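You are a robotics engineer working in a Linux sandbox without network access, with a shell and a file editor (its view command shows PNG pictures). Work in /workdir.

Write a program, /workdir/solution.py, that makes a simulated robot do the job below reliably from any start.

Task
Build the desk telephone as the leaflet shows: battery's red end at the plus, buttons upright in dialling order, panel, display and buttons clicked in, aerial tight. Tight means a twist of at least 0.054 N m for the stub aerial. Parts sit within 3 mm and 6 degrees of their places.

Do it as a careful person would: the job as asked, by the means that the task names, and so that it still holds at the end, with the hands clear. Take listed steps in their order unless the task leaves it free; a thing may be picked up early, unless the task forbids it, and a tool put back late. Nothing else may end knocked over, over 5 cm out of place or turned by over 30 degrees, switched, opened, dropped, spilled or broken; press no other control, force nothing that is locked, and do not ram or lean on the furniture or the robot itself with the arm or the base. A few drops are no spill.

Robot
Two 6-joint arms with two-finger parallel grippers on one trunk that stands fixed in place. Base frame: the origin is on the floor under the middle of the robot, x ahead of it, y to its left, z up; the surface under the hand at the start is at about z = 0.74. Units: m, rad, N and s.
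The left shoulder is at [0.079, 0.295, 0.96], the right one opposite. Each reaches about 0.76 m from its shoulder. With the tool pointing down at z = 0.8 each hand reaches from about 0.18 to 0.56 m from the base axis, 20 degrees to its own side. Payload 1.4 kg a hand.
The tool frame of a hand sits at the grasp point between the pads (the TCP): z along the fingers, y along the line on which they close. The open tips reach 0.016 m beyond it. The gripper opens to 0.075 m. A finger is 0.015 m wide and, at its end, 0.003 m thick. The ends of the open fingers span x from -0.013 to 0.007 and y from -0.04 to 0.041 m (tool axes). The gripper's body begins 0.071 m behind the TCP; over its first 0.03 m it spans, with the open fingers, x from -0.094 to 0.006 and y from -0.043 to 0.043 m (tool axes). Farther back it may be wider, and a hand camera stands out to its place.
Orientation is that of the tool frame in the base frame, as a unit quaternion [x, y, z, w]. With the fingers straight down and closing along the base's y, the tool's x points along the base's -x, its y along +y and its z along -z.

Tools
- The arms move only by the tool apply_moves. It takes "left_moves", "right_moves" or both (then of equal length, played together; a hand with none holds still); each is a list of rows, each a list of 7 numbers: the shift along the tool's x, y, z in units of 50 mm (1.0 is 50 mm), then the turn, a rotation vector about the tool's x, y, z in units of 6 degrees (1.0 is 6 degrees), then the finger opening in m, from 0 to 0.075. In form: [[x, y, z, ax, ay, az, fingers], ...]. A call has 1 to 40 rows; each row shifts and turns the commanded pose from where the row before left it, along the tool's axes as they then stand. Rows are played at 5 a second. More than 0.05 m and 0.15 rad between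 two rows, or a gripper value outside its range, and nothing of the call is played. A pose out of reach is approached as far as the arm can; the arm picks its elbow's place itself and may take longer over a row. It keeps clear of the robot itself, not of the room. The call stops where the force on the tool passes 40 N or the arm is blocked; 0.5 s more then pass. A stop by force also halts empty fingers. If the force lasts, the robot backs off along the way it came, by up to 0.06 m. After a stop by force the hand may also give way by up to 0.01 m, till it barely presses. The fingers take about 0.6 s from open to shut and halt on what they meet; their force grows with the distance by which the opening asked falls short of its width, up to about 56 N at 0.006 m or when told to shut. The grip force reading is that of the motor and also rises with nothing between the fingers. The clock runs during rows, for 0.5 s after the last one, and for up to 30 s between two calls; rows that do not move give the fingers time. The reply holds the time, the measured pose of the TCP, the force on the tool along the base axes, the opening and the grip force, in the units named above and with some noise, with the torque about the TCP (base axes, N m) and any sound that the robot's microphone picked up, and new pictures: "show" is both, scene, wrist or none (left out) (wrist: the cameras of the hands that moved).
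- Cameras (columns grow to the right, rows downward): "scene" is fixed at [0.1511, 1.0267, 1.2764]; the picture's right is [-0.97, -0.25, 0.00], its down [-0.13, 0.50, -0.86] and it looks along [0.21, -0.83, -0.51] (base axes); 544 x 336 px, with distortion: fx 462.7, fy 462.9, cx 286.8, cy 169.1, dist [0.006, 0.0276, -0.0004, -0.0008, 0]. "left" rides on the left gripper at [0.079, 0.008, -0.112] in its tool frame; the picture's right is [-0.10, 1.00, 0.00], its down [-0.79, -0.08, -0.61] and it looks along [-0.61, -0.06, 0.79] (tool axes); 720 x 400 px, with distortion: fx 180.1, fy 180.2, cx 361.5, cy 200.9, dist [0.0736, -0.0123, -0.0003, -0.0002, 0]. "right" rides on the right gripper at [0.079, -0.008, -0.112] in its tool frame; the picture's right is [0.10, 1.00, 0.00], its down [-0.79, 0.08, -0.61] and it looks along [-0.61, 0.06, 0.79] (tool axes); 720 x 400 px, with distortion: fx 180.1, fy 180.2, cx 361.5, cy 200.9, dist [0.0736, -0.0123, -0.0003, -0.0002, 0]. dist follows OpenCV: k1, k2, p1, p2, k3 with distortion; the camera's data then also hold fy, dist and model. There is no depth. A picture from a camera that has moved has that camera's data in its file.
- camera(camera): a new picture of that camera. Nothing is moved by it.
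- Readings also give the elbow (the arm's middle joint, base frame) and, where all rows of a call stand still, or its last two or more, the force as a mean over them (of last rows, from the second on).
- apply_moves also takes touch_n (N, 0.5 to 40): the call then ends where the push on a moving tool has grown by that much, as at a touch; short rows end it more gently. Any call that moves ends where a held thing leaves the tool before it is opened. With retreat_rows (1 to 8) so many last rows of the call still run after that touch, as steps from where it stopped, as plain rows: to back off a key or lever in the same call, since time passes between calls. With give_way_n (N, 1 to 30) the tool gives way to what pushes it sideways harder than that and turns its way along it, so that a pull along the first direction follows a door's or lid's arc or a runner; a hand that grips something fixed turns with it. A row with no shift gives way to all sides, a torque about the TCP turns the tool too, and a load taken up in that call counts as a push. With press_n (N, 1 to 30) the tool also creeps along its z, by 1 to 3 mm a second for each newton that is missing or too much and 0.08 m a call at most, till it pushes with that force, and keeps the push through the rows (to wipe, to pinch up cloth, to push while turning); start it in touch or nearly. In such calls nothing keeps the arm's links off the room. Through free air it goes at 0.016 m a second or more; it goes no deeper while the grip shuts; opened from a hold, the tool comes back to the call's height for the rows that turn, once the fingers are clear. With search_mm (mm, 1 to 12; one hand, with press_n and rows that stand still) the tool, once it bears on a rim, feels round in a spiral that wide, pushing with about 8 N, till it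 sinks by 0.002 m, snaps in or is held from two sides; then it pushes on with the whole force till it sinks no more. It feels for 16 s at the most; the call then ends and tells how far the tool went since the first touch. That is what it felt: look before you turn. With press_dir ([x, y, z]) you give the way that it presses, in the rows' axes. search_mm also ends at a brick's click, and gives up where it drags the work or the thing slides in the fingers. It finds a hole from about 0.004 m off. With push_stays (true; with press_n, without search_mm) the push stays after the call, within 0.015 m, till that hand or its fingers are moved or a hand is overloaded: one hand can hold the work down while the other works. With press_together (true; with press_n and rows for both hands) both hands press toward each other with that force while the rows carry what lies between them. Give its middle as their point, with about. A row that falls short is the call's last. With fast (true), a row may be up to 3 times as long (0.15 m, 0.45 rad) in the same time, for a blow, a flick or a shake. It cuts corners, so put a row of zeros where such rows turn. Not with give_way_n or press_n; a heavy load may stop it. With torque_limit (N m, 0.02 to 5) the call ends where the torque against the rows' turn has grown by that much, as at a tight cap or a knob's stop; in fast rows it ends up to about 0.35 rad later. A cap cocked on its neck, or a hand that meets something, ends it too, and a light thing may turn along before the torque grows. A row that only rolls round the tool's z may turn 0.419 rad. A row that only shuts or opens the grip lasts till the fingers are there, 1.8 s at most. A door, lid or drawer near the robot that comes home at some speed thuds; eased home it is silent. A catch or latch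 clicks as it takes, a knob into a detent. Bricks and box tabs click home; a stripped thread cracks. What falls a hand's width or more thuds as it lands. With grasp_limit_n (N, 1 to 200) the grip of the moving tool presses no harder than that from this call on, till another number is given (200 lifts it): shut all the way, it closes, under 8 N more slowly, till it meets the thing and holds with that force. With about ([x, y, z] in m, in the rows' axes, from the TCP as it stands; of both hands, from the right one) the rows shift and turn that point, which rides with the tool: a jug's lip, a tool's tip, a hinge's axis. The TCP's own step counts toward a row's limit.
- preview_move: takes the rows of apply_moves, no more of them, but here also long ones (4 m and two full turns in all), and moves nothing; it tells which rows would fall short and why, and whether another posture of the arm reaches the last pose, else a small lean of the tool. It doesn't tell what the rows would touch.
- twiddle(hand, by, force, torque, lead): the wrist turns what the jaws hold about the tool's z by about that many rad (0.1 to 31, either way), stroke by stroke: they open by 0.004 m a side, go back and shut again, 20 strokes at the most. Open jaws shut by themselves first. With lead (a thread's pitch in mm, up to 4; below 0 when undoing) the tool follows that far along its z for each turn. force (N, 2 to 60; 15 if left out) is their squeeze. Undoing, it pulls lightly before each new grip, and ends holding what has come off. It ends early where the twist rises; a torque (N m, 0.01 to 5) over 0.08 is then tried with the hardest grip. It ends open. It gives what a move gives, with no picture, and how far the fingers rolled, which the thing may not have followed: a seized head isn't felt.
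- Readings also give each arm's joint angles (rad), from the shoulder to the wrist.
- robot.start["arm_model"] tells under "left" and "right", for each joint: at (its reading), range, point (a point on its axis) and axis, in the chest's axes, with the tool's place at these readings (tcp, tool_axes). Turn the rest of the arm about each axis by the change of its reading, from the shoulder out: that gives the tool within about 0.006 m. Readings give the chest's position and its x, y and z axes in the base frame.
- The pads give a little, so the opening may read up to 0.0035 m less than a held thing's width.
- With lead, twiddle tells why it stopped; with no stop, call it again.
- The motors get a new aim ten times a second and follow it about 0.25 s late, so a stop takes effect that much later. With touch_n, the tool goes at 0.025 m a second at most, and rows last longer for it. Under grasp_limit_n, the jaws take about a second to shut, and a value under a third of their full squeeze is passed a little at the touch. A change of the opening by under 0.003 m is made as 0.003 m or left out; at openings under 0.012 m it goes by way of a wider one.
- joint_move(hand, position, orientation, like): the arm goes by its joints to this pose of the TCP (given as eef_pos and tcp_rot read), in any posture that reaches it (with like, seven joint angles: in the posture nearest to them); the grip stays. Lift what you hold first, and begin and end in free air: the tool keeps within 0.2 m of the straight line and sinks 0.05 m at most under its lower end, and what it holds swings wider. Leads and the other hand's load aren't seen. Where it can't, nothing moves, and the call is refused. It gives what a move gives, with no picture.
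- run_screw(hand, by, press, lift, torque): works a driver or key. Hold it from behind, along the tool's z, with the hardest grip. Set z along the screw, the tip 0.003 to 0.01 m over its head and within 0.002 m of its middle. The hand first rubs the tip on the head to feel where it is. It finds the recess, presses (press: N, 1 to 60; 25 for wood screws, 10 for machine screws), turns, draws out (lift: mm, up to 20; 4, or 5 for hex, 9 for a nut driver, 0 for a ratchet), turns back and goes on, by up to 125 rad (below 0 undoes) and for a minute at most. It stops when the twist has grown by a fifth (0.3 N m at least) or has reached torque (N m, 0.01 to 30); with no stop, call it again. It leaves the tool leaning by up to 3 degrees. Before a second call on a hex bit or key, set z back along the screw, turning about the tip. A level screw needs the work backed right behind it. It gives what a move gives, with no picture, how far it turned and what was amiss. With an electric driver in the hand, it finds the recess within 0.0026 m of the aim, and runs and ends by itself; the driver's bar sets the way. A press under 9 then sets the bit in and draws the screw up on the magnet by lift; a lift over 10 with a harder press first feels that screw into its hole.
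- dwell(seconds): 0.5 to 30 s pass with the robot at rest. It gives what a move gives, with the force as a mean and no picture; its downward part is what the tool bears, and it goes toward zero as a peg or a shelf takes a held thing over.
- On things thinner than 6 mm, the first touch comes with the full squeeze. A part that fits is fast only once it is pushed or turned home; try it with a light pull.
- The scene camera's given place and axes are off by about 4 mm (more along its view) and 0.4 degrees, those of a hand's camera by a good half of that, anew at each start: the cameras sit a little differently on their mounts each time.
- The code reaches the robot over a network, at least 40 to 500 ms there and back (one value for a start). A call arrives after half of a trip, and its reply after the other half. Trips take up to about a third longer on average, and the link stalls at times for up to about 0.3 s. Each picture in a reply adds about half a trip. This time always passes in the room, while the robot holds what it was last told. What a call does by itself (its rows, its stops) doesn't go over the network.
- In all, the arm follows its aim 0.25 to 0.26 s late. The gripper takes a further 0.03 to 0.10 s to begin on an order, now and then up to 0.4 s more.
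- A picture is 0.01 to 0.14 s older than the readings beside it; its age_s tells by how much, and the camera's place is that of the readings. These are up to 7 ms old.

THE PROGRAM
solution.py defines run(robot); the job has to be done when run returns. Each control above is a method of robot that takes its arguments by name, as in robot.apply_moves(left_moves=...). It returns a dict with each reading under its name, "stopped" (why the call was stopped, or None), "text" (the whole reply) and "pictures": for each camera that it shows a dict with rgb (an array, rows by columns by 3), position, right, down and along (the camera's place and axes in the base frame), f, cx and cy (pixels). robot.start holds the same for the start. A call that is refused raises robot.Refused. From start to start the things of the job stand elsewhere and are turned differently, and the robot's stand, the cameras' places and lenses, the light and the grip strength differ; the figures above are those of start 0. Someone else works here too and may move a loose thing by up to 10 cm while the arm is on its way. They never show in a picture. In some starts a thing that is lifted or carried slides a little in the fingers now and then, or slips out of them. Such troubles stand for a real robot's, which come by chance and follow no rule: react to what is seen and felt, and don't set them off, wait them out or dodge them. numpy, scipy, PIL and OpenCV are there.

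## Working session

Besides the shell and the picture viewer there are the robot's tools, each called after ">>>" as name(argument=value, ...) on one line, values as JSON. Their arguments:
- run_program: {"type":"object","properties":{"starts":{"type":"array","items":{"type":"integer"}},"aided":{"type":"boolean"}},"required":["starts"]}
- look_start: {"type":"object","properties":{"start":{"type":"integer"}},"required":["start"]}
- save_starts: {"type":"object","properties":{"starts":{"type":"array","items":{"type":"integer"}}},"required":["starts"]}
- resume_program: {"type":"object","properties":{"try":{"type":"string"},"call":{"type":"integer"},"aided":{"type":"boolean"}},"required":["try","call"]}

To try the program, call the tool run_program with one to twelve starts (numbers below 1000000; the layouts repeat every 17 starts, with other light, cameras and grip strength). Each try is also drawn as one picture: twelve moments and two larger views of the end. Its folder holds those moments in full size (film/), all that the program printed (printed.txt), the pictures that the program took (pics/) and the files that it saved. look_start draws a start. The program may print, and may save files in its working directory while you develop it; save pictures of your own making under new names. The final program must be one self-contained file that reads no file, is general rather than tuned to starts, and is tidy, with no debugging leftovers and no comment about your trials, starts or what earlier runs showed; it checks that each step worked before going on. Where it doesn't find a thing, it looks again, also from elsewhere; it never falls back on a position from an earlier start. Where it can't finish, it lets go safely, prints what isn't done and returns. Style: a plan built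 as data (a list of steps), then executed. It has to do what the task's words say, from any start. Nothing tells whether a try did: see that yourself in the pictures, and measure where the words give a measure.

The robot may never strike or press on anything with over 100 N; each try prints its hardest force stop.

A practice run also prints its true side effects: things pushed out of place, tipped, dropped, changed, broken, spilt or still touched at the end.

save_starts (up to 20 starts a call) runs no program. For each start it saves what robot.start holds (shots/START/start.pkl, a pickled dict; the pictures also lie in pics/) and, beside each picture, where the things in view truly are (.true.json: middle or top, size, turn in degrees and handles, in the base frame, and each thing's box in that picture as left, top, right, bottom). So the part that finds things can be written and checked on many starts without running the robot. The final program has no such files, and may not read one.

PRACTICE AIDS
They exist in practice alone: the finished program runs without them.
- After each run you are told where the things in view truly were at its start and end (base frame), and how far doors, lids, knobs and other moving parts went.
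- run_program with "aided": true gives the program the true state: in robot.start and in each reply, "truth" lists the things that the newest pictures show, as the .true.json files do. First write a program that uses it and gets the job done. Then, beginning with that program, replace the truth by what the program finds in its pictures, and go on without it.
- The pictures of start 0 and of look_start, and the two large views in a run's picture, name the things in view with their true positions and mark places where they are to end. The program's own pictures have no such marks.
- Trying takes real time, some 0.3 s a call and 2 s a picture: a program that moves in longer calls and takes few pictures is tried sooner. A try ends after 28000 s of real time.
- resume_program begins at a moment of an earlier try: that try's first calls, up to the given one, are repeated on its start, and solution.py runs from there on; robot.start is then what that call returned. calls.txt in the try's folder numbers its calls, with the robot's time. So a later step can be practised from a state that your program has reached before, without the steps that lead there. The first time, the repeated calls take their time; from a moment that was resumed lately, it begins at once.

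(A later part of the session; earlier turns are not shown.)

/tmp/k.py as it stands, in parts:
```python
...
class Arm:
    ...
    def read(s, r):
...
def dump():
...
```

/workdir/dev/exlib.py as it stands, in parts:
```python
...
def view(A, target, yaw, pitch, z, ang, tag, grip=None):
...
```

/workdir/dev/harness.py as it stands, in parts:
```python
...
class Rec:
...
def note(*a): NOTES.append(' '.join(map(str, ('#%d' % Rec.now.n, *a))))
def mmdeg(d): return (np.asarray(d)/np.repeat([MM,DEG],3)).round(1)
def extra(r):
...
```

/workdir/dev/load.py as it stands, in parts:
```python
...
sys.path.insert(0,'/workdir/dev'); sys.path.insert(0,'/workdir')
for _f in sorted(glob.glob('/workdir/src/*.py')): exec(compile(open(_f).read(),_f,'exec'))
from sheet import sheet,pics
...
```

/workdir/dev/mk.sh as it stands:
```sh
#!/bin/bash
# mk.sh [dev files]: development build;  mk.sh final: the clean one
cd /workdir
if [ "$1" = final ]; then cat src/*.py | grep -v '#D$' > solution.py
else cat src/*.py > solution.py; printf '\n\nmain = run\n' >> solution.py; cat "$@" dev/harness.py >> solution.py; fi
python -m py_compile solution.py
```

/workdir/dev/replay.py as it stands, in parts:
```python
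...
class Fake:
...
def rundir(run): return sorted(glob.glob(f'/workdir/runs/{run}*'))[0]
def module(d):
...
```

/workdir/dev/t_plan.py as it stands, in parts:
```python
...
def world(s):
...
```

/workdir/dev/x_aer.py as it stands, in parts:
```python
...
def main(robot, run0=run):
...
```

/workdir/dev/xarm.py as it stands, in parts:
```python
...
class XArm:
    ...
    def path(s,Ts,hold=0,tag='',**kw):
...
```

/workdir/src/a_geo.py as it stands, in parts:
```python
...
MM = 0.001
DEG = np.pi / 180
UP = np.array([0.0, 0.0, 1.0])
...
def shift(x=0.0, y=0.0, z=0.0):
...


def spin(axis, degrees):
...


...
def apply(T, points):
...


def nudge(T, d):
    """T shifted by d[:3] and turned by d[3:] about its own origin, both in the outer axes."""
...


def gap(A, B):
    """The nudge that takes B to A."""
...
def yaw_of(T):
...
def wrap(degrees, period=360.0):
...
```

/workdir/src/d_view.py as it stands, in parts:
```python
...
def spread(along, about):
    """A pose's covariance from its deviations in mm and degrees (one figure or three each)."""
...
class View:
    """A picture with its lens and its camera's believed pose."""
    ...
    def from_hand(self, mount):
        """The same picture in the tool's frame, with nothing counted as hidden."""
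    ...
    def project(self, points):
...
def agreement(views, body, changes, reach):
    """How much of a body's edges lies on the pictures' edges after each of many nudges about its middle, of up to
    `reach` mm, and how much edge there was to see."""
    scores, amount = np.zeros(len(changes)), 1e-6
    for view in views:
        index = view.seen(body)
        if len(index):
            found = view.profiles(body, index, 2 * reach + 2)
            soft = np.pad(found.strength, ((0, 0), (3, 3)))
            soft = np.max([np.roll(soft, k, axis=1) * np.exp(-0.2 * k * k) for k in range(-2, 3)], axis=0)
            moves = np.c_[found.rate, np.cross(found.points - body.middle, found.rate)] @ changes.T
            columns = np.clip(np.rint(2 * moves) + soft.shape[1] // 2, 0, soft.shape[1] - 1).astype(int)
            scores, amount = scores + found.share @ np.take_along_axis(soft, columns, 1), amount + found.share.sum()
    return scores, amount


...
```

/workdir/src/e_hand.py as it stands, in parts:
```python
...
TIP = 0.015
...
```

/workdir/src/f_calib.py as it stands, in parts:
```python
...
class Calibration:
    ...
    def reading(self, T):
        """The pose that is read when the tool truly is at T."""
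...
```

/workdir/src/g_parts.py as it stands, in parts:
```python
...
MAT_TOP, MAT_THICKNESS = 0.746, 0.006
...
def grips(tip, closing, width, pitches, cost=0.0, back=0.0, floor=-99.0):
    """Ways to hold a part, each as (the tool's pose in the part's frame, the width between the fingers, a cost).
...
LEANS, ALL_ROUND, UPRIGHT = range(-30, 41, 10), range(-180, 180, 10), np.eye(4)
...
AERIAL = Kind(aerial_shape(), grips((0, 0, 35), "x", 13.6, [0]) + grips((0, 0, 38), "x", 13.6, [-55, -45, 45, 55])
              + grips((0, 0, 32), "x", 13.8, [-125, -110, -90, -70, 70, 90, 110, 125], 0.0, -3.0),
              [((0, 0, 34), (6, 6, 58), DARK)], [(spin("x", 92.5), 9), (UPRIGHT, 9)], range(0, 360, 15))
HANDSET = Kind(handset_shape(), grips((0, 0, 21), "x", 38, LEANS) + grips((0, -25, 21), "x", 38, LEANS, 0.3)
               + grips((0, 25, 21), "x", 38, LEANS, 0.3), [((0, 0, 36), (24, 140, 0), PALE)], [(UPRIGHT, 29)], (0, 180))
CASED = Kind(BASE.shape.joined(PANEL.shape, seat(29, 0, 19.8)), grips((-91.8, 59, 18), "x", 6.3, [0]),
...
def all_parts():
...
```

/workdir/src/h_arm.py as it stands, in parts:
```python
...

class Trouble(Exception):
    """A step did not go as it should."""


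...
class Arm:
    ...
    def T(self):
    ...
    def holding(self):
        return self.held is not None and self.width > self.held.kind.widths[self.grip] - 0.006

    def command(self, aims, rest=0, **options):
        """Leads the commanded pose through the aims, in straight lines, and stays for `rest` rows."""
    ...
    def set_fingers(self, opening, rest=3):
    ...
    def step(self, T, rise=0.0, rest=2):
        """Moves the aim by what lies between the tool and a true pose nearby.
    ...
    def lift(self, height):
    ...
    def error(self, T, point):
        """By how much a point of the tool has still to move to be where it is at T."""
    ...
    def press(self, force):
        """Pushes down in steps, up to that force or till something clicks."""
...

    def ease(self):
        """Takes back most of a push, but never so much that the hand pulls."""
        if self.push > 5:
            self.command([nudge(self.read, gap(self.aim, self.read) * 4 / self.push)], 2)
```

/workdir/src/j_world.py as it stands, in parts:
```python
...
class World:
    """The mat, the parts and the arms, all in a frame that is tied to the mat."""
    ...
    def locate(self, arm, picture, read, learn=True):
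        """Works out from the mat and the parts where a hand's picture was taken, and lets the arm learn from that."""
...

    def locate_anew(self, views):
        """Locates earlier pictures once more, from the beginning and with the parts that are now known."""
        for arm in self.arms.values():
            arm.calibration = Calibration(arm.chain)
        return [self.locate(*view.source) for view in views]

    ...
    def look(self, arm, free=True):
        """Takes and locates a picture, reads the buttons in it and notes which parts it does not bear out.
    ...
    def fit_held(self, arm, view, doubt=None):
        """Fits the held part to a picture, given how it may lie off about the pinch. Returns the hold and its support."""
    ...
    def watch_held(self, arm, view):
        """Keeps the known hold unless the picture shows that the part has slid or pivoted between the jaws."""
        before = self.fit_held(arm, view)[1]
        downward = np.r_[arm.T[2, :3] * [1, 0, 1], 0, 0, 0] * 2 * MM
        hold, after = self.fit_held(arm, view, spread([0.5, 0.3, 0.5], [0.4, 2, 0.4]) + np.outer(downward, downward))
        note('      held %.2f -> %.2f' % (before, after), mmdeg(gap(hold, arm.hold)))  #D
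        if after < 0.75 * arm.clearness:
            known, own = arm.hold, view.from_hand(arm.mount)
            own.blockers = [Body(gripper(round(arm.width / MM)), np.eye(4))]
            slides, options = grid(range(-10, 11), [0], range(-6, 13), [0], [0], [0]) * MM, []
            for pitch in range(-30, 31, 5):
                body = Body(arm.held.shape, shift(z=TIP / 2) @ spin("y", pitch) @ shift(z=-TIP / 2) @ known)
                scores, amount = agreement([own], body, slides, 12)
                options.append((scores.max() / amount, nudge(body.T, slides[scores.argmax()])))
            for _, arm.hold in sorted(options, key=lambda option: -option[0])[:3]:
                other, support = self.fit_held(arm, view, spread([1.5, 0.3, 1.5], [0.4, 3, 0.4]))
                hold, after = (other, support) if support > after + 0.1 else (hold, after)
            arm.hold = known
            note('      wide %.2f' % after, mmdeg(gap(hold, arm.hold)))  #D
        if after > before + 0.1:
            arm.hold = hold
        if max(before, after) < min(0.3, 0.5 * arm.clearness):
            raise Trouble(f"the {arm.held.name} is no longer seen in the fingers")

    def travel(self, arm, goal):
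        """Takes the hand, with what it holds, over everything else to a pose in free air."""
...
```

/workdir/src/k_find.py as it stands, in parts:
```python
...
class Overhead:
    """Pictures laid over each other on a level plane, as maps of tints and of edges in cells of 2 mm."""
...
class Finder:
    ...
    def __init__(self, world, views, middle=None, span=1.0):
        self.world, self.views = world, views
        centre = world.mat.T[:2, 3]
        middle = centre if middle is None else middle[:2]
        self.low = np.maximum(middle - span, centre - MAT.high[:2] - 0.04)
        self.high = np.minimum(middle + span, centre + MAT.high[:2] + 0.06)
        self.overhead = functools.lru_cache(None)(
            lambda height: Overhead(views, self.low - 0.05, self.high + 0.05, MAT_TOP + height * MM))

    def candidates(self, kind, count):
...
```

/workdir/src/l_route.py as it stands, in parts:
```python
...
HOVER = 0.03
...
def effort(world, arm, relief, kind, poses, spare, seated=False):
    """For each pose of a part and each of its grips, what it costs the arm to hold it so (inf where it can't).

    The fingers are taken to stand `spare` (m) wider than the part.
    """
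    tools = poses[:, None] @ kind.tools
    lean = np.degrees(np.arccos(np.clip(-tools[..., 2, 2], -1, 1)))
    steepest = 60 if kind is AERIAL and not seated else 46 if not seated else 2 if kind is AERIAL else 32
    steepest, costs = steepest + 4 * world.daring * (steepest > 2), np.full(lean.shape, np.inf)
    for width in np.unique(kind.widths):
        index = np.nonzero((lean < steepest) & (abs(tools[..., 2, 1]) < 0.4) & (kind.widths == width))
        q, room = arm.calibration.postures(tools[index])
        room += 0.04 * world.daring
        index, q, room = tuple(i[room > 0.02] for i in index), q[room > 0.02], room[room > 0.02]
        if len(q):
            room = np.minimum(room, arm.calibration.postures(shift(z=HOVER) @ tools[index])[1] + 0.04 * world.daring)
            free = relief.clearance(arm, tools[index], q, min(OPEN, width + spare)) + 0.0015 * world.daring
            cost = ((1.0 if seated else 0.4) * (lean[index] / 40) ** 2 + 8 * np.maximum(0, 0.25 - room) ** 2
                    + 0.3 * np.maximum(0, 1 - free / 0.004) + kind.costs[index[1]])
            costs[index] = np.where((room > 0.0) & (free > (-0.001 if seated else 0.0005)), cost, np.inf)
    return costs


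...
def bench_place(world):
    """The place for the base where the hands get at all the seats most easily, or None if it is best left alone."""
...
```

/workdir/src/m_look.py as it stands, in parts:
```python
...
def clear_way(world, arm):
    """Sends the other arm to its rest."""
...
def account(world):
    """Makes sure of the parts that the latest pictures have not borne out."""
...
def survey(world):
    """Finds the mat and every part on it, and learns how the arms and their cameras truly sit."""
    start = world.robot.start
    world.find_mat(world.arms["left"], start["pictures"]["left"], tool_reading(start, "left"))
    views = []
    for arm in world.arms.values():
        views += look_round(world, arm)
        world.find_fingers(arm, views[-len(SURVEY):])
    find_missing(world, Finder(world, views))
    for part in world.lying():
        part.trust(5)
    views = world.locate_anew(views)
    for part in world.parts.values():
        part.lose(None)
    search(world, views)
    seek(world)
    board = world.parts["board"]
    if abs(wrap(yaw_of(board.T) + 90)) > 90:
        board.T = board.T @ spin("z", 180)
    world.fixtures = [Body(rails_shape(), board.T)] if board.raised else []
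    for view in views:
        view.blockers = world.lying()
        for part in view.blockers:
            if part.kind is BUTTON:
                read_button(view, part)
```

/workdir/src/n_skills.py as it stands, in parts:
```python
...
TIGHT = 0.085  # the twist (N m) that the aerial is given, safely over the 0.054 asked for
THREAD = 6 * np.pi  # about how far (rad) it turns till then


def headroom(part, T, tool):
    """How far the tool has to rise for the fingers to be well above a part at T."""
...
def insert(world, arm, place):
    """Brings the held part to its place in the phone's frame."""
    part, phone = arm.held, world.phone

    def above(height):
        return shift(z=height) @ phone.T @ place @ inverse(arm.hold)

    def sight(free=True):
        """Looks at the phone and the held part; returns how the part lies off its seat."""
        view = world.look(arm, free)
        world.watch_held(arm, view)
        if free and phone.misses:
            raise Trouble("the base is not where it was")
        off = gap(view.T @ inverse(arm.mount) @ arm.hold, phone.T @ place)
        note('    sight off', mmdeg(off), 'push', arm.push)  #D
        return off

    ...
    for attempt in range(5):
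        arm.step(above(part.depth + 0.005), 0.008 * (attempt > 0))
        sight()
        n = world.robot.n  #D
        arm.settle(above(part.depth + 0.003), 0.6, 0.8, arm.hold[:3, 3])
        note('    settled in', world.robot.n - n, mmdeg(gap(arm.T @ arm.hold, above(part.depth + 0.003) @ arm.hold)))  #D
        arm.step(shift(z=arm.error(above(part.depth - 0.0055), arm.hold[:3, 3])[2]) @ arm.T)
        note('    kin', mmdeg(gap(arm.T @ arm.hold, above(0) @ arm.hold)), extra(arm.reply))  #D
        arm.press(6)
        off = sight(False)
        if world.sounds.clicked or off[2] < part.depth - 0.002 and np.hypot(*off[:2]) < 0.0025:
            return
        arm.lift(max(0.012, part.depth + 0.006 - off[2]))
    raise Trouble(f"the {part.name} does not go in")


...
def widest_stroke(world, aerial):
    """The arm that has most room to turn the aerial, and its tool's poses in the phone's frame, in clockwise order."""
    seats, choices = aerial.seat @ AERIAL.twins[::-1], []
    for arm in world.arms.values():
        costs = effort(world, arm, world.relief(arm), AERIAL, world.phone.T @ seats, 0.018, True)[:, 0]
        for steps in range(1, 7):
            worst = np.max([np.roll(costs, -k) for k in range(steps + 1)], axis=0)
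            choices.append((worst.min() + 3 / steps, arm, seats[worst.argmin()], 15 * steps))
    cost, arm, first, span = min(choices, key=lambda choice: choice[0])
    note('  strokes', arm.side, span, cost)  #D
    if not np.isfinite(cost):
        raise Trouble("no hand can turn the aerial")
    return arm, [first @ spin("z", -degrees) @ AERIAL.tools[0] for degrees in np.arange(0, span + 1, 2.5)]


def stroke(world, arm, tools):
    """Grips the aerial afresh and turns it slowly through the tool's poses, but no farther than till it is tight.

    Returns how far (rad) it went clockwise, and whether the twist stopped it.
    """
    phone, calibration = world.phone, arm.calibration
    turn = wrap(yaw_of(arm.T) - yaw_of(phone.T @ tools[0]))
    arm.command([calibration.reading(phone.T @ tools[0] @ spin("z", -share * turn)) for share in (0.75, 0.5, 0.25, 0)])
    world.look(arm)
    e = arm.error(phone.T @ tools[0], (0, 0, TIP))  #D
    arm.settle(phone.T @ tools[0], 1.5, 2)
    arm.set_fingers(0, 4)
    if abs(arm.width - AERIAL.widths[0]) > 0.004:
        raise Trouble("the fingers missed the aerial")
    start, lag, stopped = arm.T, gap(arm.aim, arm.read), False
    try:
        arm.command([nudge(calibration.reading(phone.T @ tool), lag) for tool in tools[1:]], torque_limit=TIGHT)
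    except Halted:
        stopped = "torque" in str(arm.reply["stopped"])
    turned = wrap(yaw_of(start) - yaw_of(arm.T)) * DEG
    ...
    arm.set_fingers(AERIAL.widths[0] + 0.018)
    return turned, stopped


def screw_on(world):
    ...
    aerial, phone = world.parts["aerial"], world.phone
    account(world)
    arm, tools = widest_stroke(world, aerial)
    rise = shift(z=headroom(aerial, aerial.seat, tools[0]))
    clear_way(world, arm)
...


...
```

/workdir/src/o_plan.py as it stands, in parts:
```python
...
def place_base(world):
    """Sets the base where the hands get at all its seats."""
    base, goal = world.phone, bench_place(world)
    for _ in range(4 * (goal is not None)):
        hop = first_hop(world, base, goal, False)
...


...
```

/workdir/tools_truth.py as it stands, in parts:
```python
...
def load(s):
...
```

```bash
cd /workdir; cat > dev/held_collect.py <<'E'
"collects every look at a held part in a run: held_collect.py RUN"
import sys; sys.path.insert(0,'/workdir/dev')
from replay import *
d=rundir(sys.argv[1]); m=module(d); F=Fake(d); out=[]
ow=m.World.watch_held
def watch(self,arm,view):
    out.append(dict(n=F.k,name=arm.held.name,picture={k:v for k,v in view.source[1].items() if k!='rgb'},file=F.F[F.k],mount=arm.mount,hold=arm.hold,width=arm.width,T=arm.T,clear=arm.clearness,grip=arm.grip))
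    try: ow(self,arm,view)
    finally: out[-1]['after']=arm.hold
m.World.watch_held=watch
os.chdir('/tmp')
with contextlib.redirect_stdout(io.StringIO()):
    try: m.main(m.Rec(F))
    except End: pass
pickle.dump(out,open(d+'/held.pkl','wb')); print(d,len(out),F.k)
E
export OMP_NUM_THREADS=1 OPENBLAS_NUM_THREADS=1; (python dev/held_collect.py 032_start108; python dev/held_collect.py 032_start102) > /tmp/h1.txt 2>&1 &
(python dev/held_collect.py 032_start106; python dev/held_collect.py 032_start107) > /tmp/h2.txt 2>&1 &
python - <<'E'
import re
def sub(f,a,b,c=1):
    s=open('/workdir/src/'+f).read(); assert s.count(a)>=1,(f,a); open('/workdir/src/'+f,'w').write(s.replace(a,b) if c==0 else s.replace(a,b,c))
# memory
sub('d_view.py','''            moves = np.c_[found.rate, np.cross(found.points - body.middle, found.rate)] @ changes.T
            columns = np.clip(np.rint(2 * moves) + soft.shape[1] // 2, 0, soft.shape[1] - 1).astype(int)
            scores, amount = scores + found.share @ np.take_along_axis(soft, columns, 1), amount + found.share.sum()
''','''            rates, amount = np.c_[found.rate, np.cross(found.points - body.middle, found.rate)], amount + found.share.sum()
            for some in np.array_split(np.arange(len(changes)), len(changes) // 500 + 1):
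                columns = np.clip(np.rint(2 * rates @ changes[some].T) + soft.shape[1] // 2, 0, soft.shape[1] - 1)
                scores[some] += found.share @ np.take_along_axis(soft, columns.astype(int), 1)
''')
sub('k_find.py','''        self.overhead = functools.lru_cache(None)(
            lambda height: Overhead(views, self.low - 0.05, self.high + 0.05, MAT_TOP + height * MM))
''','''        self.overheads = {}

    def overhead(self, height):
        if height not in self.overheads:
            self.overheads[height] = Overhead(self.views, self.low - 0.05, self.high + 0.05, MAT_TOP + height * MM)
        return self.overheads[height]
''')
sub('m_look.py','''    views = world.locate_anew(views)
''','''    sources, views = [view.source for view in views], None
    views = world.locate_anew(sources)
''')
sub('j_world.py','''    def locate_anew(self, views):''','''    def locate_anew(self, sources):''')
sub('j_world.py','''[self.locate(*view.source) for view in views]''','''[self.locate(*source) for source in sources]''')
# holding
sub('h_arm.py','self.width > self.held.kind.widths[self.grip] - 0.006','self.width > max(self.held.kind.widths[self.grip] - 0.006, 0.0012)')
sub('h_arm.py','''    def ease(self):''','''    def feel(self, sunk):
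        """Bears on what the held part has met, and sways to one side after another till the part has `sunk` in."""
        axes, swayed = spin("z", yaw_of(self.T))[:3, :2], np.zeros(3)
        self.press(8)
        for sway in SWAYS:
            if self.sounds.clicked or sunk():
                break
            self.command([shift(*axes @ sway * MM - swayed - 0.5 * MM * UP) @ self.aim], 2)
            note('      sway', sway, self.reply.get(self.side + '_mean force'), (self.T[:3, 3] / MM).round(1), extra(self.reply))  #D
            swayed = axes @ sway * MM
            self.press(8)
        if swayed.any():
            self.command([shift(*-swayed / 2) @ self.aim], 2)

    def ease(self):''')
sub('h_arm.py','''

class Trouble(''','''SWAYS = [(3, 0), (-3, 0), (0, 3), (0, -3), (4, -3), (4, 3), (-4, 3), (-4, -3)]  # mm along the tool's x and y


class Trouble(''')
sub('n_skills.py','''        arm.press(6)
        off = sight(False)
        if world.sounds.clicked or off[2] < part.depth - 0.002 and np.hypot(*off[:2]) < 0.0025:
            return
''','''        arm.feel(lambda: arm.error(above(home), arm.hold[:3, 3])[2] > 0)
        off = sight(False)
        if world.sounds.clicked or off[2] < home + 0.0005 and np.hypot(*off[:2]) < 0.0025:
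            return
''')
sub('n_skills.py','''    part, phone = arm.held, world.phone

    def above''','''    part, phone = arm.held, world.phone
    home = min(part.depth - 0.0022, 0.003)

    def above''')
sub('n_skills.py','''        world.watch_held(arm, view)
        if free''','''        if not world.watch_held(arm, view) and not world.sounds.clicked:
            raise Trouble(f"the {part.name} is no longer seen in the fingers")
        if free''')
sub('j_world.py','''        if max(before, after) < min(0.3, 0.5 * arm.clearness):
            raise Trouble(f"the {arm.held.name} is no longer seen in the fingers")
''','''        return max(before, after) > min(0.3, 0.5 * arm.clearness)
''')
sub('j_world.py','''slid or pivoted between the jaws."""''','''slid or pivoted between the jaws.

        Returns whether the part shows at all.
        """''')
# handset
sub('g_parts.py','''grips((0, 0, 21), "x", 38, LEANS) + grips((0, -25, 21), "x", 38, LEANS, 0.3)
               + grips((0, 25, 21), "x", 38, LEANS, 0.3)''','''grips((0, 0, 14), "x", 38, LEANS) + grips((0, -20, 14), "x", 38, LEANS, 0.3)
               + grips((0, 20, 14), "x", 38, LEANS, 0.3)''')
sub('o_plan.py','''    base, goal = world.phone, bench_place(world)
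''','''    account(world)
    base, goal = world.phone, bench_place(world)
''')
sub('l_route.py','''shift(z=HOVER) @ tools[index])[1] + 0.04 * world.daring)''','''rise @ tools[index])[1] + 0.04 * world.daring)''')
sub('l_route.py','''    for width in np.unique(kind.widths):''','''    rise = shift(z=0.055 if kind is AERIAL and seated else HOVER)
    for width in np.unique(kind.widths):''')
E
sed -n '/^def widest_stroke/,/^def put_aside/p' src/n_skills.py | head -5; dev/n.sh 032_start106 755 860 | grep -v press | cut -c1-220 | head -50
```

```text
def widest_stroke(world, aerial):
    """The arm that has most room to turn the aerial, and its tool's poses in the phone's frame, in clockwise order."""
    seats, choices = aerial.seat @ AERIAL.twins[::-1], []
    for arm in world.arms.values():
        costs = effort(world, arm, world.relief(arm), AERIAL, world.phone.T @ seats, 0.018, True)[:, 0]
#755 kin [-0.4 0.2 1.5 -0. 0.4 -0. ] 
#756 held 0.53 -> 0.59 [-0.7 0. 0.3 0. -0.7 -0. ]
#756 sight off [ 0. 0.4 1.9 -0. 0.3 -0.1] push 7.95
#760 done aerial 0.70 [ 0.2 -1. -0.5 -0.3 0.5 -0.4] []
#760 strokes right 90 0.5000107882638458
#768 stroke [ 0.2 0. -1. ] 1.56 0.0122 0.02 [2.1, -1.1, 5.0] None []
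#774 stroke [-2.1 -0.2 -0.7] 0.13 0.0122 -0.02 [-0.1, 0.3, 2.0] stopped in row 5 (right hand): the torque grew by the amount asked; the commanded pose is now the measured one []
#779 stroke [ 0.5 0.4 -0.6] 1.55 0.0122 0.04 [1.6, -0.9, 4.4] None []
#785 stroke [-1.3 -1.4 0.1] 1.55 0.0122 0.07 [2.1, 0.4, 5.9] None []
#790 stroke [-1.2 -0.8 -0.4] 1.56 0.0122 0.05 [2.9, 0.9, 3.0] None []
#797 stroke [-2.4 1.2 0.3] 1.56 0.0122 0.01 [2.1, -0.9, 7.6] None []
#804 stroke [-1.4 -1.1 -0.4] 1.55 0.0122 0.02 [2.3, 0.9, 4.7] None []
#809 stroke [-1.1 0.1 0.3] 1.55 0.0122 0.04 [-1.6, -0.5, 0.8] None []
#815 stroke [-1.8 1. -0. ] 1.56 0.0122 0.03 [1.1, 0.3, 6.6] None []
#820 stroke [-0.8 -1.1 -0.5] 1.55 0.0122 0.05 [3.1, 0.0, 3.2] None []
#826 stroke [-2.1 1.4 0.1] 1.57 0.0122 0.04 [3.8, 0.6, 3.7] None []
#833 stroke [-1.1 1.7 0.5] 1.56 0.0122 0.03 [1.2, 0.0, 8.1] None []
#838 stroke [-1.4 0.4 -0.3] 1.47 0.0122 -0.11 [-4.5, -0.2, 0.0] stopped in row 36 (right hand): the torque grew by the amount asked; the commanded pose is now the measured one []
#844 stroke [-1. -1.8 -1.1] 0.15 0.0122 -0.03 [0.8, 0.3, 2.4] stopped in row 5 (right hand): the torque grew by the amount asked; the commanded pose is now the measured one []
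#849 stroke [ 0.6 1.2 -0.9] 0.03 0.0122 -0.11 [0.3, 0.2, 1.3] stopped in row 3 (right hand): the torque grew by the amount asked; the commanded pose is now the measured one []
#851 hop handset 1.69 None [0 0]
#854 take handset left lean 29 sup 0.75 [-0.4 0.1 0.1 -0.2 0.1 0.1]
#858 grip [ 0.3 -0.4 -1.6 -0.1 -0.4 -0.1] w 37.4 sup 0.70 [-0. 0.2 -0.1 0. -0.1 -0.2] sz 0.49
```

```bash
cd /workdir; for r in 102 107 108; do echo $r; grep "stroke" runs/032_start$r/notes.txt | sed 's/stopped in row/row/; s/(.* hand): the torque.*//; s/  */ /g' | cut -c1-100; done; sed -n 1,40p dev/tw_lib2.py | cut -c1-200
```

```text
102
#812 strokes left 90 0.5777672388865135
#820 stroke [1.1 0.6 0.4] 1.55 0.0122 0.03 [5.9, -4.1, 2.4] None []
#826 stroke [-0.3 1.8 -2.4] 1.53 0.0122 0.02 [3.4, -2.2, 5.7] None []
#835 stroke [-1.4 1.3 -1.8] 1.55 0.0122 0.03 [3.0, -1.9, 2.8] None []
#842 stroke [-0.5 1.3 -2.7] 1.54 0.0122 0.02 [-1.7, 1.2, 2.6] None []
#849 stroke [-1.8 0.3 -0.6] 1.55 0.0122 0.02 [2.6, -1.1, 7.2] None []
#854 stroke [ 0. -1.2 -0.5] 1.54 0.0122 0.02 [2.5, -2.8, 2.5] None []
#861 stroke [-1. 2.1 -2.8] 1.55 0.0122 0.07 [4.0, -2.6, 4.7] None []
#868 stroke [-1. 0.8 -2.3] 1.56 0.0122 0.04 [5.1, -3.1, 4.6] None []
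#875 stroke [-1.6 0.4 -1.5] 1.55 0.0122 0.04 [3.1, -1.7, 5.1] None []
#882 stroke [-1.3 0.5 -1.1] 1.55 0.0119 0.05 [2.0, -1.8, 7.0] None []
#887 stroke [-0.9 0.1 -1.1] 0.05 0.0119 0.0 [-1.3, 1.2, 1.8] row 4 
107
#816 strokes right 90 0.555059407834687
#825 stroke [-0.3 -2.1 -1.1] 1.55 0.0123 0.01 [2.2, 2.2, 4.9] None []
#832 stroke [2.2 1.3 3.5] 1.55 0.0123 0.04 [-0.8, -2.2, 1.1] None []
#840 stroke [1.9 1.4 3.3] 1.55 0.0123 0.05 [0.1, -1.2, 2.7] None []
#847 stroke [1. 2.6 2. ] 1.54 0.0123 0.08 [-5.0, -4.5, 1.1] None []
#852 stroke [1.2 0.7 1. ] 1.54 0.0123 0.04 [-2.1, -1.7, 0.4] None []
#859 stroke [3.2 3.8 3.2] 0.29 0.012 -0.03 [2.6, 2.8, 1.2] row 9 
#867 stroke [2.8 1.3 3.3] 1.54 0.012 0.08 [-2.0, -3.5, 1.5] None []
#873 stroke [1.3 2.6 3. ] 1.55 0.012 0.07 [-4.6, -3.6, 1.2] None []
#879 stroke [1.1 2.4 2.7] 1.54 0.012 0.02 [-3.6, -4.0, 3.7] None []
#885 stroke [1.6 2.3 2.7] 1.54 0.012 0.04 [-3.8, -5.4, 2.8] None []
#891 stroke [1.4 1.5 3.2] 1.55 0.012 0.03 [-3.2, -1.9, 3.5] None []
#897 stroke [1.9 1.6 2.3] 1.54 0.012 0.02 [-6.6, -5.6, 0.6] None []
#904 stroke [1.5 3. 3.3] 0.10 0.012 -0.06 [4.0, 3.4, 2.7] row 4 
108
#675 strokes left 60 1.1472924571282865
#684 stroke [ 0.3 -0.8 -0. ] 1.04 0.0122 0.04 [-7.4, 4.5, -0.2] None []
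#691 stroke [ 2.7 -2.2 4.2] 1.02 0.0122 0.05 [-8.3, 4.1, -0.4] None []
#699 stroke [ 2.4 -2.1 2.9] 1.01 0.0122 0.02 [-7.5, 4.9, -0.7] None []
#706 stroke [ 2.8 -0.9 2. ] 1.02 0.0122 0.03 [-6.6, 2.9, 0.6] None []
#713 stroke [ 2.6 -0.8 3.3] 0.17 0.0122 -0.04 [4.9, -3.4, 3.5] row 6 
#719 stroke [ 0.9 -1.7 3.2] 1.01 0.0122 0.06 [0.1, -0.9, 1.9] None []
#726 stroke [ 3. -1.5 3.9] 1.03 0.0122 0.06 [-6.9, 3.8, 0.5] None []
#733 stroke [ 3.5 -2. 3. ] 1.01 0.0122 0.06 [-4.5, 3.0, 0.9] None []
#739 stroke [ 2.5 -0.8 2.9] 1.03 0.0122 0.06 [-6.8, 6.0, 0.7] None []
#746 stroke [ 5. -1.7 3.6] 1.02 0.0122 0.06 [-6.7, 5.3, -2.5] None []
#753 stroke [7.6 1.2 3.4] 1.03 0.0122 0.02 [3.0, -1.9, 5.9] None []
#760 stroke [ 2.4 -1. 3.2] 1.03 0.0122 0.04 [-5.5, 4.0, -0.1] None []
#767 stroke [ 5.4 -0.7 3.1] 1.01 0.0122 0.04 [-7.5, 4.0, 0.2] None []
#774 stroke [ 2.4 -0.6 3.7] 1.03 0.0122 0.03 [-3.9, 3.2, 0.1] None []
#782 stroke [ 5.3 -1.3 3.8] 0.04 0.0122 -0.07 [4.8, -3.0, 4.4] row 4 
from scipy.spatial.transform import Rotation
def yaw(r):
    R=Rotation.from_quat(r[S+'_tcp_rot']).as_matrix(); return np.arctan2(R[1,0],R[0,0])
def roll(robot,a,w,rest=0,step=0.14,**k):
    n=int(np.ceil(abs(a)/step)); return mv(robot,[[0,0,0,0,0,a/n/np.radians(6),w]]*n+[[0]*6+[w]]*rest,**k)
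def tr(robot):
    T=robot.camera(camera='left').get('truth') or []
    return ' '.join('%s %s yaw %s tilt %s;'%(t['name'][:4],np.round(np.array(t['centre'])*1e3),t.get('yaw'),t.get('tilt')) for t in T if 'aer' in t['name'] or 'ant' in t['name'] or 'base' in t['name']
```

```bash
cd /workdir; python - <<'E'
s=open('src/n_skills.py').read()
a=s.index('def stroke('); b=s.index('def put_aside')
s=s[:a]+'''def stroke(world, arm, tools, lag):
    """Grips the aerial afresh and turns it slowly through the tool's poses, but no farther than till it is tight.

    The open fingers first run up through a few of the poses, so that the joints' friction is steady when the twist is
    felt. `lag`, by which the aim has to lead there, is kept up to date. Returns how far (rad) the aerial has turned,
    and whether the twist stopped it.
    """
    phone = world.phone

    def aims(poses):
        return [nudge(arm.calibration.reading(phone.T @ tool), lag) for tool in poses]

    for _ in range(4):
        turn = wrap(yaw_of(arm.T) - yaw_of(phone.T @ tools[0]))
        arm.command(aims([tools[0] @ spin("z", -share * turn) for share in (0.75, 0.5, 0.25)] + tools[:RUN_UP + 1]))
        world.look(arm)
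        error = arm.error(phone.T @ tools[RUN_UP], (0, 0, TIP))
        note('   run up', (error / MM).round(1))  #D
        if np.linalg.norm(error * [1, 1, 0.5]) < 0.002:
            break
        lag[:3] += 0.8 * error
    arm.set_fingers(0, 4)
    if abs(arm.width - AERIAL.widths[0]) > 0.004:
        raise Trouble("the fingers missed the aerial")
    start, stopped = arm.T, False
    t0 = arm.reply[arm.side + '_wrist_torque'][2]  #D
    try:
        arm.command(aims(tools[RUN_UP + 1:]), torque_limit=TIGHT)
    except Halted:
        stopped = "torque" in str(arm.reply["stopped"])
    turned = wrap(yaw_of(start) - yaw_of(arm.T)) * DEG
    note('   stroke', '%.2f' % turned, '%.1f' % (world.parts['aerial'].screwed + turned), arm.width, t0, arm.reply[arm.side + '_wrist_torque'][2], arm.reply[arm.side + '_force'], str(arm.reply['stopped'])[:18], world.sounds)  #D
    arm.set_fingers(AERIAL.widths[0] + 0.018)
    return turned, stopped


def screw_on(world):
    """Turns the aerial down on its stud, stroke by stroke, till several fresh grips in a row can turn it no farther."""
    aerial, phone = world.parts["aerial"], world.phone
    account(world)
    arm, tools = widest_stroke(world, aerial)
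    rise, middle = shift(z=headroom(aerial, aerial.seat, tools[0])), tools[len(tools) // 2]
    clear_way(world, arm)
    arm.opening = AERIAL.widths[0] + 0.03
    world.travel(arm, rise @ phone.T @ middle)
    world.look(arm)
    arm.step(rise @ phone.T @ middle)
    arm.step(phone.T @ middle)
    lag, balks = gap(arm.aim, arm.read), 0
    for _ in range(15 + 600 // (len(tools) - RUN_UP)):
        turned, stopped = stroke(world, arm, tools, lag)
        aerial.screwed += turned
        balks = balks + 1 if stopped and turned < 0.2 else 0
        if balks >= (3 if aerial.screwed > THREAD - 1 else 6):
            return arm.lift(rise[2, 3])
    raise Trouble("the aerial does not come tight")


'''+s[b:]
s=s.replace('''till then

''','''till then
RUN_UP = 4

''',1).replace('for steps in range(1, 7):','for steps in range(2, 8):').replace('3 / steps','3 / (steps - 0.7)')
open('src/n_skills.py','w').write(s)
E
sleep 420; cat /tmp/h1.txt /tmp/h2.txt
```

```text
/workdir/runs/032_start108 84 810
/workdir/runs/032_start102 86 914
/workdir/runs/032_start106 87 880
```

```bash
cd /workdir; dev/mk.sh; cat > dev/t_held.py <<'E'
import sys; sys.path.insert(0,'/workdir/dev')
from replay import *
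m=module('/workdir'); g=m.__dict__; globals().update({k:g[k] for k in 'View spread MM DEG gap mmdeg all_parts World apply inverse'.split()})
P=all_parts(); import collections
res=collections.defaultdict(list)
for run in sys.argv[1:]:
    H=pickle.load(open(rundir(run)+'/held.pkl','rb')); last=None; first=None
    for h in H:
        if last is None or not np.allclose(h['hold'],last): first=h['hold']
        last=h['after']
        v=View({**h['picture'],'rgb':cv2.imread(h['file'])[...,::-1].copy()})
        arm=types.SimpleNamespace(mount=h['mount'],width=h['width'],hold=first,held=P[h['name']])
        fit=lambda d=None: World.fit_held(None,arm,v,d)
        b=fit()[1]; down=np.r_[h['T'][2,:3]*[1,0,1],0,0,0]*2*MM
        out=[]
        for sx in (.5,.08):
            T,a=fit(spread([sx,.3,sx],[.4,2,.4])+np.outer(down,down))
            pts=arm.held.shape.points; own=v.from_hand(h['mount'])
            px=np.sqrt(((own.project(apply(T,pts))-own.project(apply(first,pts)))**2).sum(1).mean())
            out.append((a-b,px,mmdeg(gap(T,first))[[0,2,4]]))
        res[h['name'].split()[0]].append((out[0][0],out[1][0],out[1][1]))
        if max(out[0][0],out[1][0])>.08: print(run[-3:],h['n'],h['name'],'%.2f/%.2f'%(b,h['clear']),*['| %.2f px %.1f %s'%o for o in out])
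for k,r in res.items(): print(k,len(r),np.percentile(r,[50,90],axis=0).round(2).tolist())
E
export OMP_NUM_THREADS=1 OPENBLAS_NUM_THREADS=1; python dev/t_held.py 032_start102 032_start106 032_start108
```

```text
102 84 speaker 0.46/0.72 | 0.17 px 1.1 [-0.6 -1.2 -4.2] | 0.16 px 1.1 [-1.1 -0.4 -4.7]
102 98 battery 0.51/0.72 | 0.18 px 0.7 [-0.3  1.5  0.1] | 0.19 px 0.7 [-0.6  2.   0.4]
102 274 button 1 0.68/0.54 | 0.10 px 0.4 [-0.  -0.5  0.1] | 0.09 px 0.4 [ 0.1 -0.7  0. ]
102 347 button 2 0.67/0.70 | 0.22 px 0.9 [-1.3  0.1 -3.6] | 0.21 px 0.9 [-1.1 -0.3 -3.7]
102 349 button 2 0.64/0.70 | 0.22 px 0.9 [-1.2  0.1 -3.4] | 0.21 px 0.9 [-1.  -0.3 -3.5]
102 355 button 2 0.68/0.70 | 0.15 px 0.9 [-1.4  0.3 -3.5] | 0.13 px 0.9 [-1.1 -0.3 -3.6]
102 390 button 3 0.72/0.56 | 0.12 px 0.5 [-0.8  2.1  1.5] | 0.12 px 0.4 [-0.8  2.2  1.5]
102 421 button 3 0.75/0.59 | 0.09 px 1.5 [ 0.8 -2.9  2.7] | 0.09 px 1.5 [ 0.8 -2.8  2.7]
102 423 button 3 0.80/0.59 | 0.08 px 0.4 [-0.7  0.2 -1.7] | 0.08 px 0.4 [-0.5 -0.1 -1.7]
102 428 button 3 0.78/0.59 | 0.09 px 0.5 [-0.9  0.3 -2. ] | 0.08 px 0.5 [-0.7 -0.  -2.1]
102 431 button 3 0.78/0.59 | 0.10 px 0.5 [-0.8  0.1 -2. ] | 0.10 px 0.5 [-0.6 -0.1 -2. ]
102 581 button 7 0.71/0.76 | 0.08 px 0.5 [-0.7  0.1 -1.9] | 0.08 px 0.5 [-0.6 -0.1 -2. ]
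102 583 button 7 0.79/0.76 | 0.09 px 0.4 [-0.7  0.2 -1.8] | 0.09 px 0.4 [-0.6 -0.1 -1.9]
102 603 button 8 0.56/0.57 | 0.16 px 0.6 [-0.4  0.  -2.3] | 0.16 px 0.6 [-0.2 -0.2 -2.3]
102 617 button 8 0.63/0.64 | 0.25 px 0.6 [-0.9  0.7 -3.8] | 0.25 px 0.6 [-0.8  0.6 -3.7]
102 636 button 8 0.57/0.67 | 0.16 px 1.4 [ 0.5 -2.2  2.5] | 0.15 px 1.5 [ 0.7 -2.6  2.4]
102 638 button 8 0.69/0.67 | 0.13 px 0.6 [-0.9  0.1 -2.5] | 0.12 px 0.6 [-0.7 -0.2 -2.5]
102 659 button 9 0.49/0.58 | 0.20 px 1.6 [ 0.8 -2.9  3.1] | 0.20 px 1.6 [ 0.9 -3.1  3.1]
102 661 button 9 0.62/0.58 | 0.24 px 0.8 [-0.7 -0.6 -2.8] | 0.24 px 0.8 [-0.8 -0.4 -2.8]
102 670 button 9 0.55/0.58 | 0.09 px 0.7 [-0.6 -0.5 -2.6] | 0.09 px 0.7 [-0.8 -0.3 -2.7]
102 707 button 0 0.54/0.64 | 0.13 px 1.3 [ 1.3 -2.4  4.6] | 0.14 px 1.3 [ 1.3 -2.5  4.5]
102 709 button 0 0.67/0.64 | 0.10 px 0.4 [-0.3 -0.3 -1.7] | 0.09 px 0.3 [-0.4 -0.1 -1.5]
102 730 button # 0.57/0.60 | 0.08 px 0.6 [-0.9  0.1 -2.2] | 0.07 px 0.5 [-0.6 -0.1 -1.9]
102 732 button # 0.45/0.60 | 0.26 px 1.4 [-1.2 -1.  -3.9] | 0.26 px 1.4 [-1.3 -0.9 -3.9]
102 740 button # 0.51/0.60 | 0.27 px 1.3 [-1.1 -1.  -3.5] | 0.27 px 1.3 [-1.1 -0.9 -3.5]
102 743 button # 0.55/0.60 | 0.16 px 0.9 [-0.6 -0.8 -2.3] | 0.16 px 0.8 [-0.7 -0.6 -2.3]
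102 747 button # 0.55/0.60 | 0.23 px 1.3 [-1.2 -0.7 -3.7] | 0.24 px 1.3 [-1.1 -0.8 -3.7]
102 750 button # 0.55/0.60 | 0.19 px 1.0 [-0.7 -1.  -2.6] | 0.19 px 1.0 [-0.8 -0.7 -2.5]
102 760 button # 0.48/0.60 | 0.22 px 1.1 [-1.2 -0.4 -3.2] | 0.21 px 1.1 [-1.  -0.7 -3.2]
106 38 base 0.48/0.76 | 0.30 px 1.7 [0.  0.7 0. ] | 0.30 px 1.7 [0.  0.7 0. ]
106 78 battery 0.75/0.86 | 0.10 px 0.6 [-0.5  0.3 -1.2] | 0.10 px 0.5 [-0.3  0.1 -1.1]
106 188 display 0.73/0.76 | 0.08 px 1.4 [1.1 0.7 2.3] | 0.08 px 1.4 [0.7 1.1 2. ]
106 193 display 0.66/0.76 | 0.13 px 1.8 [1.5 0.5 4.1] | 0.13 px 1.8 [1.4 0.7 3.9]
106 242 display 0.61/0.64 | 0.08 px 1.8 [1.4 0.9 3.2] | 0.09 px 1.8 [1.2 1.  3.4]
106 250 display 0.61/0.64 | 0.10 px 1.9 [1.4 1.  3. ] | 0.11 px 1.8 [1.2 0.9 3.6]
106 274 display 0.53/0.57 | 0.20 px 1.4 [ 1.9 -3.1  3.5] | 0.16 px 1.4 [ 1.1 -2.2  3.1]
106 276 display 0.53/0.57 | 0.20 px 1.4 [ 1.7 -2.8  3.4] | 0.16 px 1.3 [ 0.9 -1.9  2.9]
106 284 display 0.56/0.57 | 0.24 px 1.2 [ 1.7 -2.8  3.1] | 0.18 px 1.1 [ 0.7 -1.6  2.3]
106 316 button call 0.79/0.76 | 0.09 px 0.4 [0.2 0.5 1.3] | 0.08 px 0.4 [0.3 0.4 1.3]
106 358 button 1 0.72/0.68 | 0.09 px 0.7 [-0.8 -0.2 -2.2] | 0.09 px 0.7 [-0.6 -0.5 -2.3]
106 404 button 3 0.54/0.56 | 0.21 px 1.0 [-0.9 -0.5 -3.7] | 0.21 px 1.0 [-0.6 -0.9 -3.8]
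106 498 button 6 0.67/0.93 | 0.12 px 0.4 [-0.1 -0.4  0.1] | 0.11 px 0.4 [-0.2 -0.3  0.1]
106 617 button * 0.75/0.66 | 0.10 px 0.3 [-0.8  0.6 -1.6] | 0.09 px 0.3 [-0.6  0.3 -1.8]
106 659 button # 0.62/0.53 | 0.15 px 0.4 [ 0.7 -0.6  2.4] | 0.15 px 0.4 [ 0.7 -0.6  2.4]
106 661 button # 0.54/0.53 | 0.17 px 0.4 [ 0.8 -0.6  2.6] | 0.17 px 0.4 [ 0.7 -0.5  2.6]
106 665 button # 0.56/0.53 | 0.14 px 0.4 [ 0.6 -0.7  2.2] | 0.14 px 0.4 [ 0.6 -0.7  2.2]
106 668 button # 0.66/0.53 | 0.22 px 0.4 [ 0.8 -0.7  2.7] | 0.22 px 0.4 [ 0.7 -0.6  2.7]
106 671 button # 0.56/0.53 | 0.16 px 0.4 [ 0.6 -0.8  2.2] | 0.16 px 0.4 [ 0.6 -0.7  2.2]
106 674 button # 0.63/0.53 | 0.20 px 0.4 [ 0.8 -0.8  2.6] | 0.20 px 0.4 [ 0.7 -0.6  2.7]
106 677 button # 0.56/0.53 | 0.15 px 0.4 [ 0.6 -0.8  2.2] | 0.15 px 0.4 [ 0.6 -0.7  2.2]
106 680 button # 0.63/0.53 | 0.19 px 0.4 [ 0.8 -0.7  2.7] | 0.20 px 0.4 [ 0.8 -0.7  2.7]
106 684 button # 0.55/0.53 | 0.16 px 0.4 [ 0.7 -0.8  2.4] | 0.16 px 0.4 [ 0.7 -0.7  2.4]
106 687 button # 0.58/0.53 | 0.31 px 0.5 [ 0.9 -1.2  2.4] | 0.28 px 0.4 [ 0.7 -0.8  2.5]
106 691 button # 0.56/0.53 | 0.15 px 0.4 [ 0.6 -0.8  2.3] | 0.15 px 0.4 [ 0.6 -0.7  2.3]
106 695 button # 0.44/0.53 | 0.35 px 0.8 [-0.7  1.7 -2.2] | 0.35 px 0.8 [-0.7  1.6 -2.3]
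106 713 button # 0.84/0.53 | 0.09 px 0.4 [-0.7  0.3 -1.7] | 0.08 px 0.4 [-0.5 -0.  -1.8]
106 733 aerial 0.70/0.68 | 0.14 px 0.9 [-1.3  0.9 -1.9] | 0.14 px 0.9 [-1.4  0.9 -2.1]
108 40 speaker 0.75/0.81 | 0.10 px 0.3 [-0.4  1.3  2.1] | 0.07 px 0.4 [-0.5  1.5  1.4]
108 49 speaker 0.55/0.81 | 0.19 px 0.6 [ 1.6 -1.5  3.7] | 0.16 px 0.6 [ 2.  -2.2  2.7]
108 52 speaker 0.77/0.81 | 0.13 px 0.4 [0.  0.8 2.8] | 0.06 px 0.4 [-0.1  0.9  1.5]
108 58 speaker 0.49/0.81 | 0.27 px 0.8 [ 2.5 -2.7  4.7] | 0.24 px 0.8 [ 2.6 -3.1  3.6]
108 61 speaker 0.59/0.81 | 0.17 px 0.5 [ 1.  -0.7  3.6] | 0.13 px 0.5 [ 1.4 -1.4  2.6]
108 65 speaker 0.46/0.81 | 0.28 px 0.7 [ 2.2 -2.2  5. ] | 0.26 px 0.8 [ 2.5 -2.7  3.9]
108 68 speaker 0.56/0.81 | 0.19 px 0.5 [0.6 0.1 3.6] | 0.11 px 0.5 [0.6 0.  2.2]
108 71 speaker 0.45/0.81 | 0.27 px 0.7 [ 1.9 -1.6  4.9] | 0.26 px 0.9 [ 2.5 -2.5  4.3]
108 74 speaker 0.65/0.81 | 0.21 px 0.5 [0.6 0.3 3.8] | 0.13 px 0.5 [0.6 0.1 2.3]
108 79 speaker 0.45/0.81 | 0.26 px 0.8 [ 1.8 -1.4  5.1] | 0.23 px 0.8 [ 2.3 -2.1  4.3]
108 99 battery 0.58/0.78 | 0.08 px 0.8 [ 0.3 -0.2  1.5] | 0.08 px 0.7 [ 0.4 -0.2  1.5]
108 161 display 0.70/0.76 | 0.09 px 0.9 [0.1 1.3 0.4] | 0.09 px 0.9 [0.1 1.3 0.4]
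108 205 button call 0.50/0.73 | 0.11 px 0.3 [-1.3  2.1 -0.8] | 0.12 px 0.3 [-1.6  2.5 -0.6]
108 223 button call 0.52/0.57 | 0.18 px 0.7 [-0.9 -0.1 -2.2] | 0.17 px 0.7 [-0.7 -0.5 -2.3]
108 225 button call 0.64/0.57 | 0.12 px 0.5 [-0.7 -0.1 -1.6] | 0.13 px 0.6 [-0.5 -0.4 -1.7]
108 230 button call 0.55/0.57 | 0.15 px 0.7 [-1.  -0.  -2.3] | 0.15 px 0.7 [-0.7 -0.5 -2.4]
108 233 button call 0.58/0.57 | 0.12 px 0.6 [-0.8 -0.  -1.9] | 0.12 px 0.6 [-0.6 -0.4 -2. ]
108 238 button call 0.56/0.57 | 0.15 px 0.7 [-0.9 -0.  -2.1] | 0.14 px 0.7 [-0.7 -0.5 -2.3]
108 241 button call 0.56/0.57 | 0.14 px 0.6 [-0.8 -0.1 -1.9] | 0.13 px 0.6 [-0.6 -0.5 -2. ]
108 276 button 1 0.50/0.62 | 0.20 px 1.2 [1.4 0.3 4.5] | 0.20 px 1.3 [1.4 0.3 4.5]
108 293 button 2 0.70/0.53 | 0.09 px 0.4 [-0.7  0.2 -2. ] | 0.09 px 0.4 [-0.6  0.  -2. ]
108 295 button 2 0.72/0.53 | 0.13 px 0.5 [-0.8  0.1 -2.1] | 0.13 px 0.5 [-0.7 -0.1 -2.1]
108 301 button 2 0.75/0.53 | 0.14 px 0.6 [-0.8  0.1 -2.2] | 0.14 px 0.6 [-0.7 -0.1 -2.3]
108 345 button 4 0.57/0.56 | 0.13 px 1.4 [ 0.4 -2.3  2.2] | 0.10 px 1.5 [ 0.2 -2.2  1.9]
108 421 button 6 0.72/0.71 | 0.11 px 0.4 [-0.8  1.8  0. ] | 0.09 px 0.3 [-0.9  1.8  0.5]
108 482 button 8 0.68/0.67 | 0.16 px 0.6 [ 0.9 -0.8  2.7] | 0.16 px 0.6 [ 0.9 -0.8  2.8]
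108 498 button 8 0.73/0.70 | 0.12 px 0.4 [-0.4  1.5  0.8] | 0.10 px 0.4 [-0.4  1.4  1.3]
108 517 button 8 0.73/0.61 | 0.15 px 0.6 [-0.7 -0.  -2. ] | 0.15 px 0.6 [-0.6 -0.3 -2. ]
108 520 button 8 0.72/0.61 | 0.17 px 0.6 [-0.7 -0.2 -2. ] | 0.17 px 0.6 [-0.6 -0.3 -2. ]
108 523 button 8 0.73/0.61 | 0.14 px 0.5 [-0.7 -0.  -1.9] | 0.13 px 0.5 [-0.6 -0.2 -2. ]
108 544 button 9 0.62/0.64 | 0.19 px 0.8 [-1.  -0.3 -3.1] | 0.19 px 0.8 [-0.9 -0.3 -3.1]
108 546 button 9 0.71/0.64 | 0.19 px 0.7 [-1.  -0.1 -3. ] | 0.19 px 0.7 [-0.9 -0.3 -3. ]
108 583 button * 0.46/0.47 | 0.23 px 0.5 [ 1.  -1.2  3.3] | 0.23 px 0.5 [ 0.9 -1.   3.4]
108 585 button * 0.49/0.47 | 0.33 px 0.5 [ 0.9 -1.5  2.6] | 0.27 px 0.5 [ 0.5 -1.   2.2]
108 591 button * 0.22/0.47 | 0.30 px 1.1 [-0.3 -1.3 -0.2] | 0.29 px 1.1 [-0.3 -1.2 -0.2]
108 628 button # 0.57/0.56 | 0.07 px 0.3 [ 0.6 -0.2  1.8] | 0.08 px 0.4 [ 0.5 -0.1  1.8]
108 630 button # 0.60/0.56 | 0.13 px 0.5 [0.6 0.1 2.1] | 0.13 px 0.5 [0.6 0.  2.1]
108 637 button # 0.46/0.56 | 0.16 px 1.2 [-0.8 -1.1 -2.2] | 0.16 px 1.2 [-0.7 -1.1 -2.2]
speaker 22 [[0.09, 0.06, 0.37], [0.27, 0.24, 0.83]]
battery 10 [[0.04, 0.02, 0.3], [0.11, 0.11, 0.73]]
board 9 [[0.01, 0.01, 0.14], [0.05, 0.04, 0.4]]
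panel 10 [[0.0, 0.0, 0.08], [0.02, 0.02, 0.17]]
display 18 [[0.03, 0.03, 0.37], [0.2, 0.16, 1.76]]
button 165 [[0.07, 0.06, 0.38], [0.2, 0.2, 1.01]]
aerial 13 [[0.02, 0.02, 0.17], [0.08, 0.07, 0.55]]
handset 9 [[0.01, 0.01, 0.16], [0.04, 0.03, 0.79]]
base 1 [[0.3, 0.3, 1.65], [0.3, 0.3, 1.65]]
```

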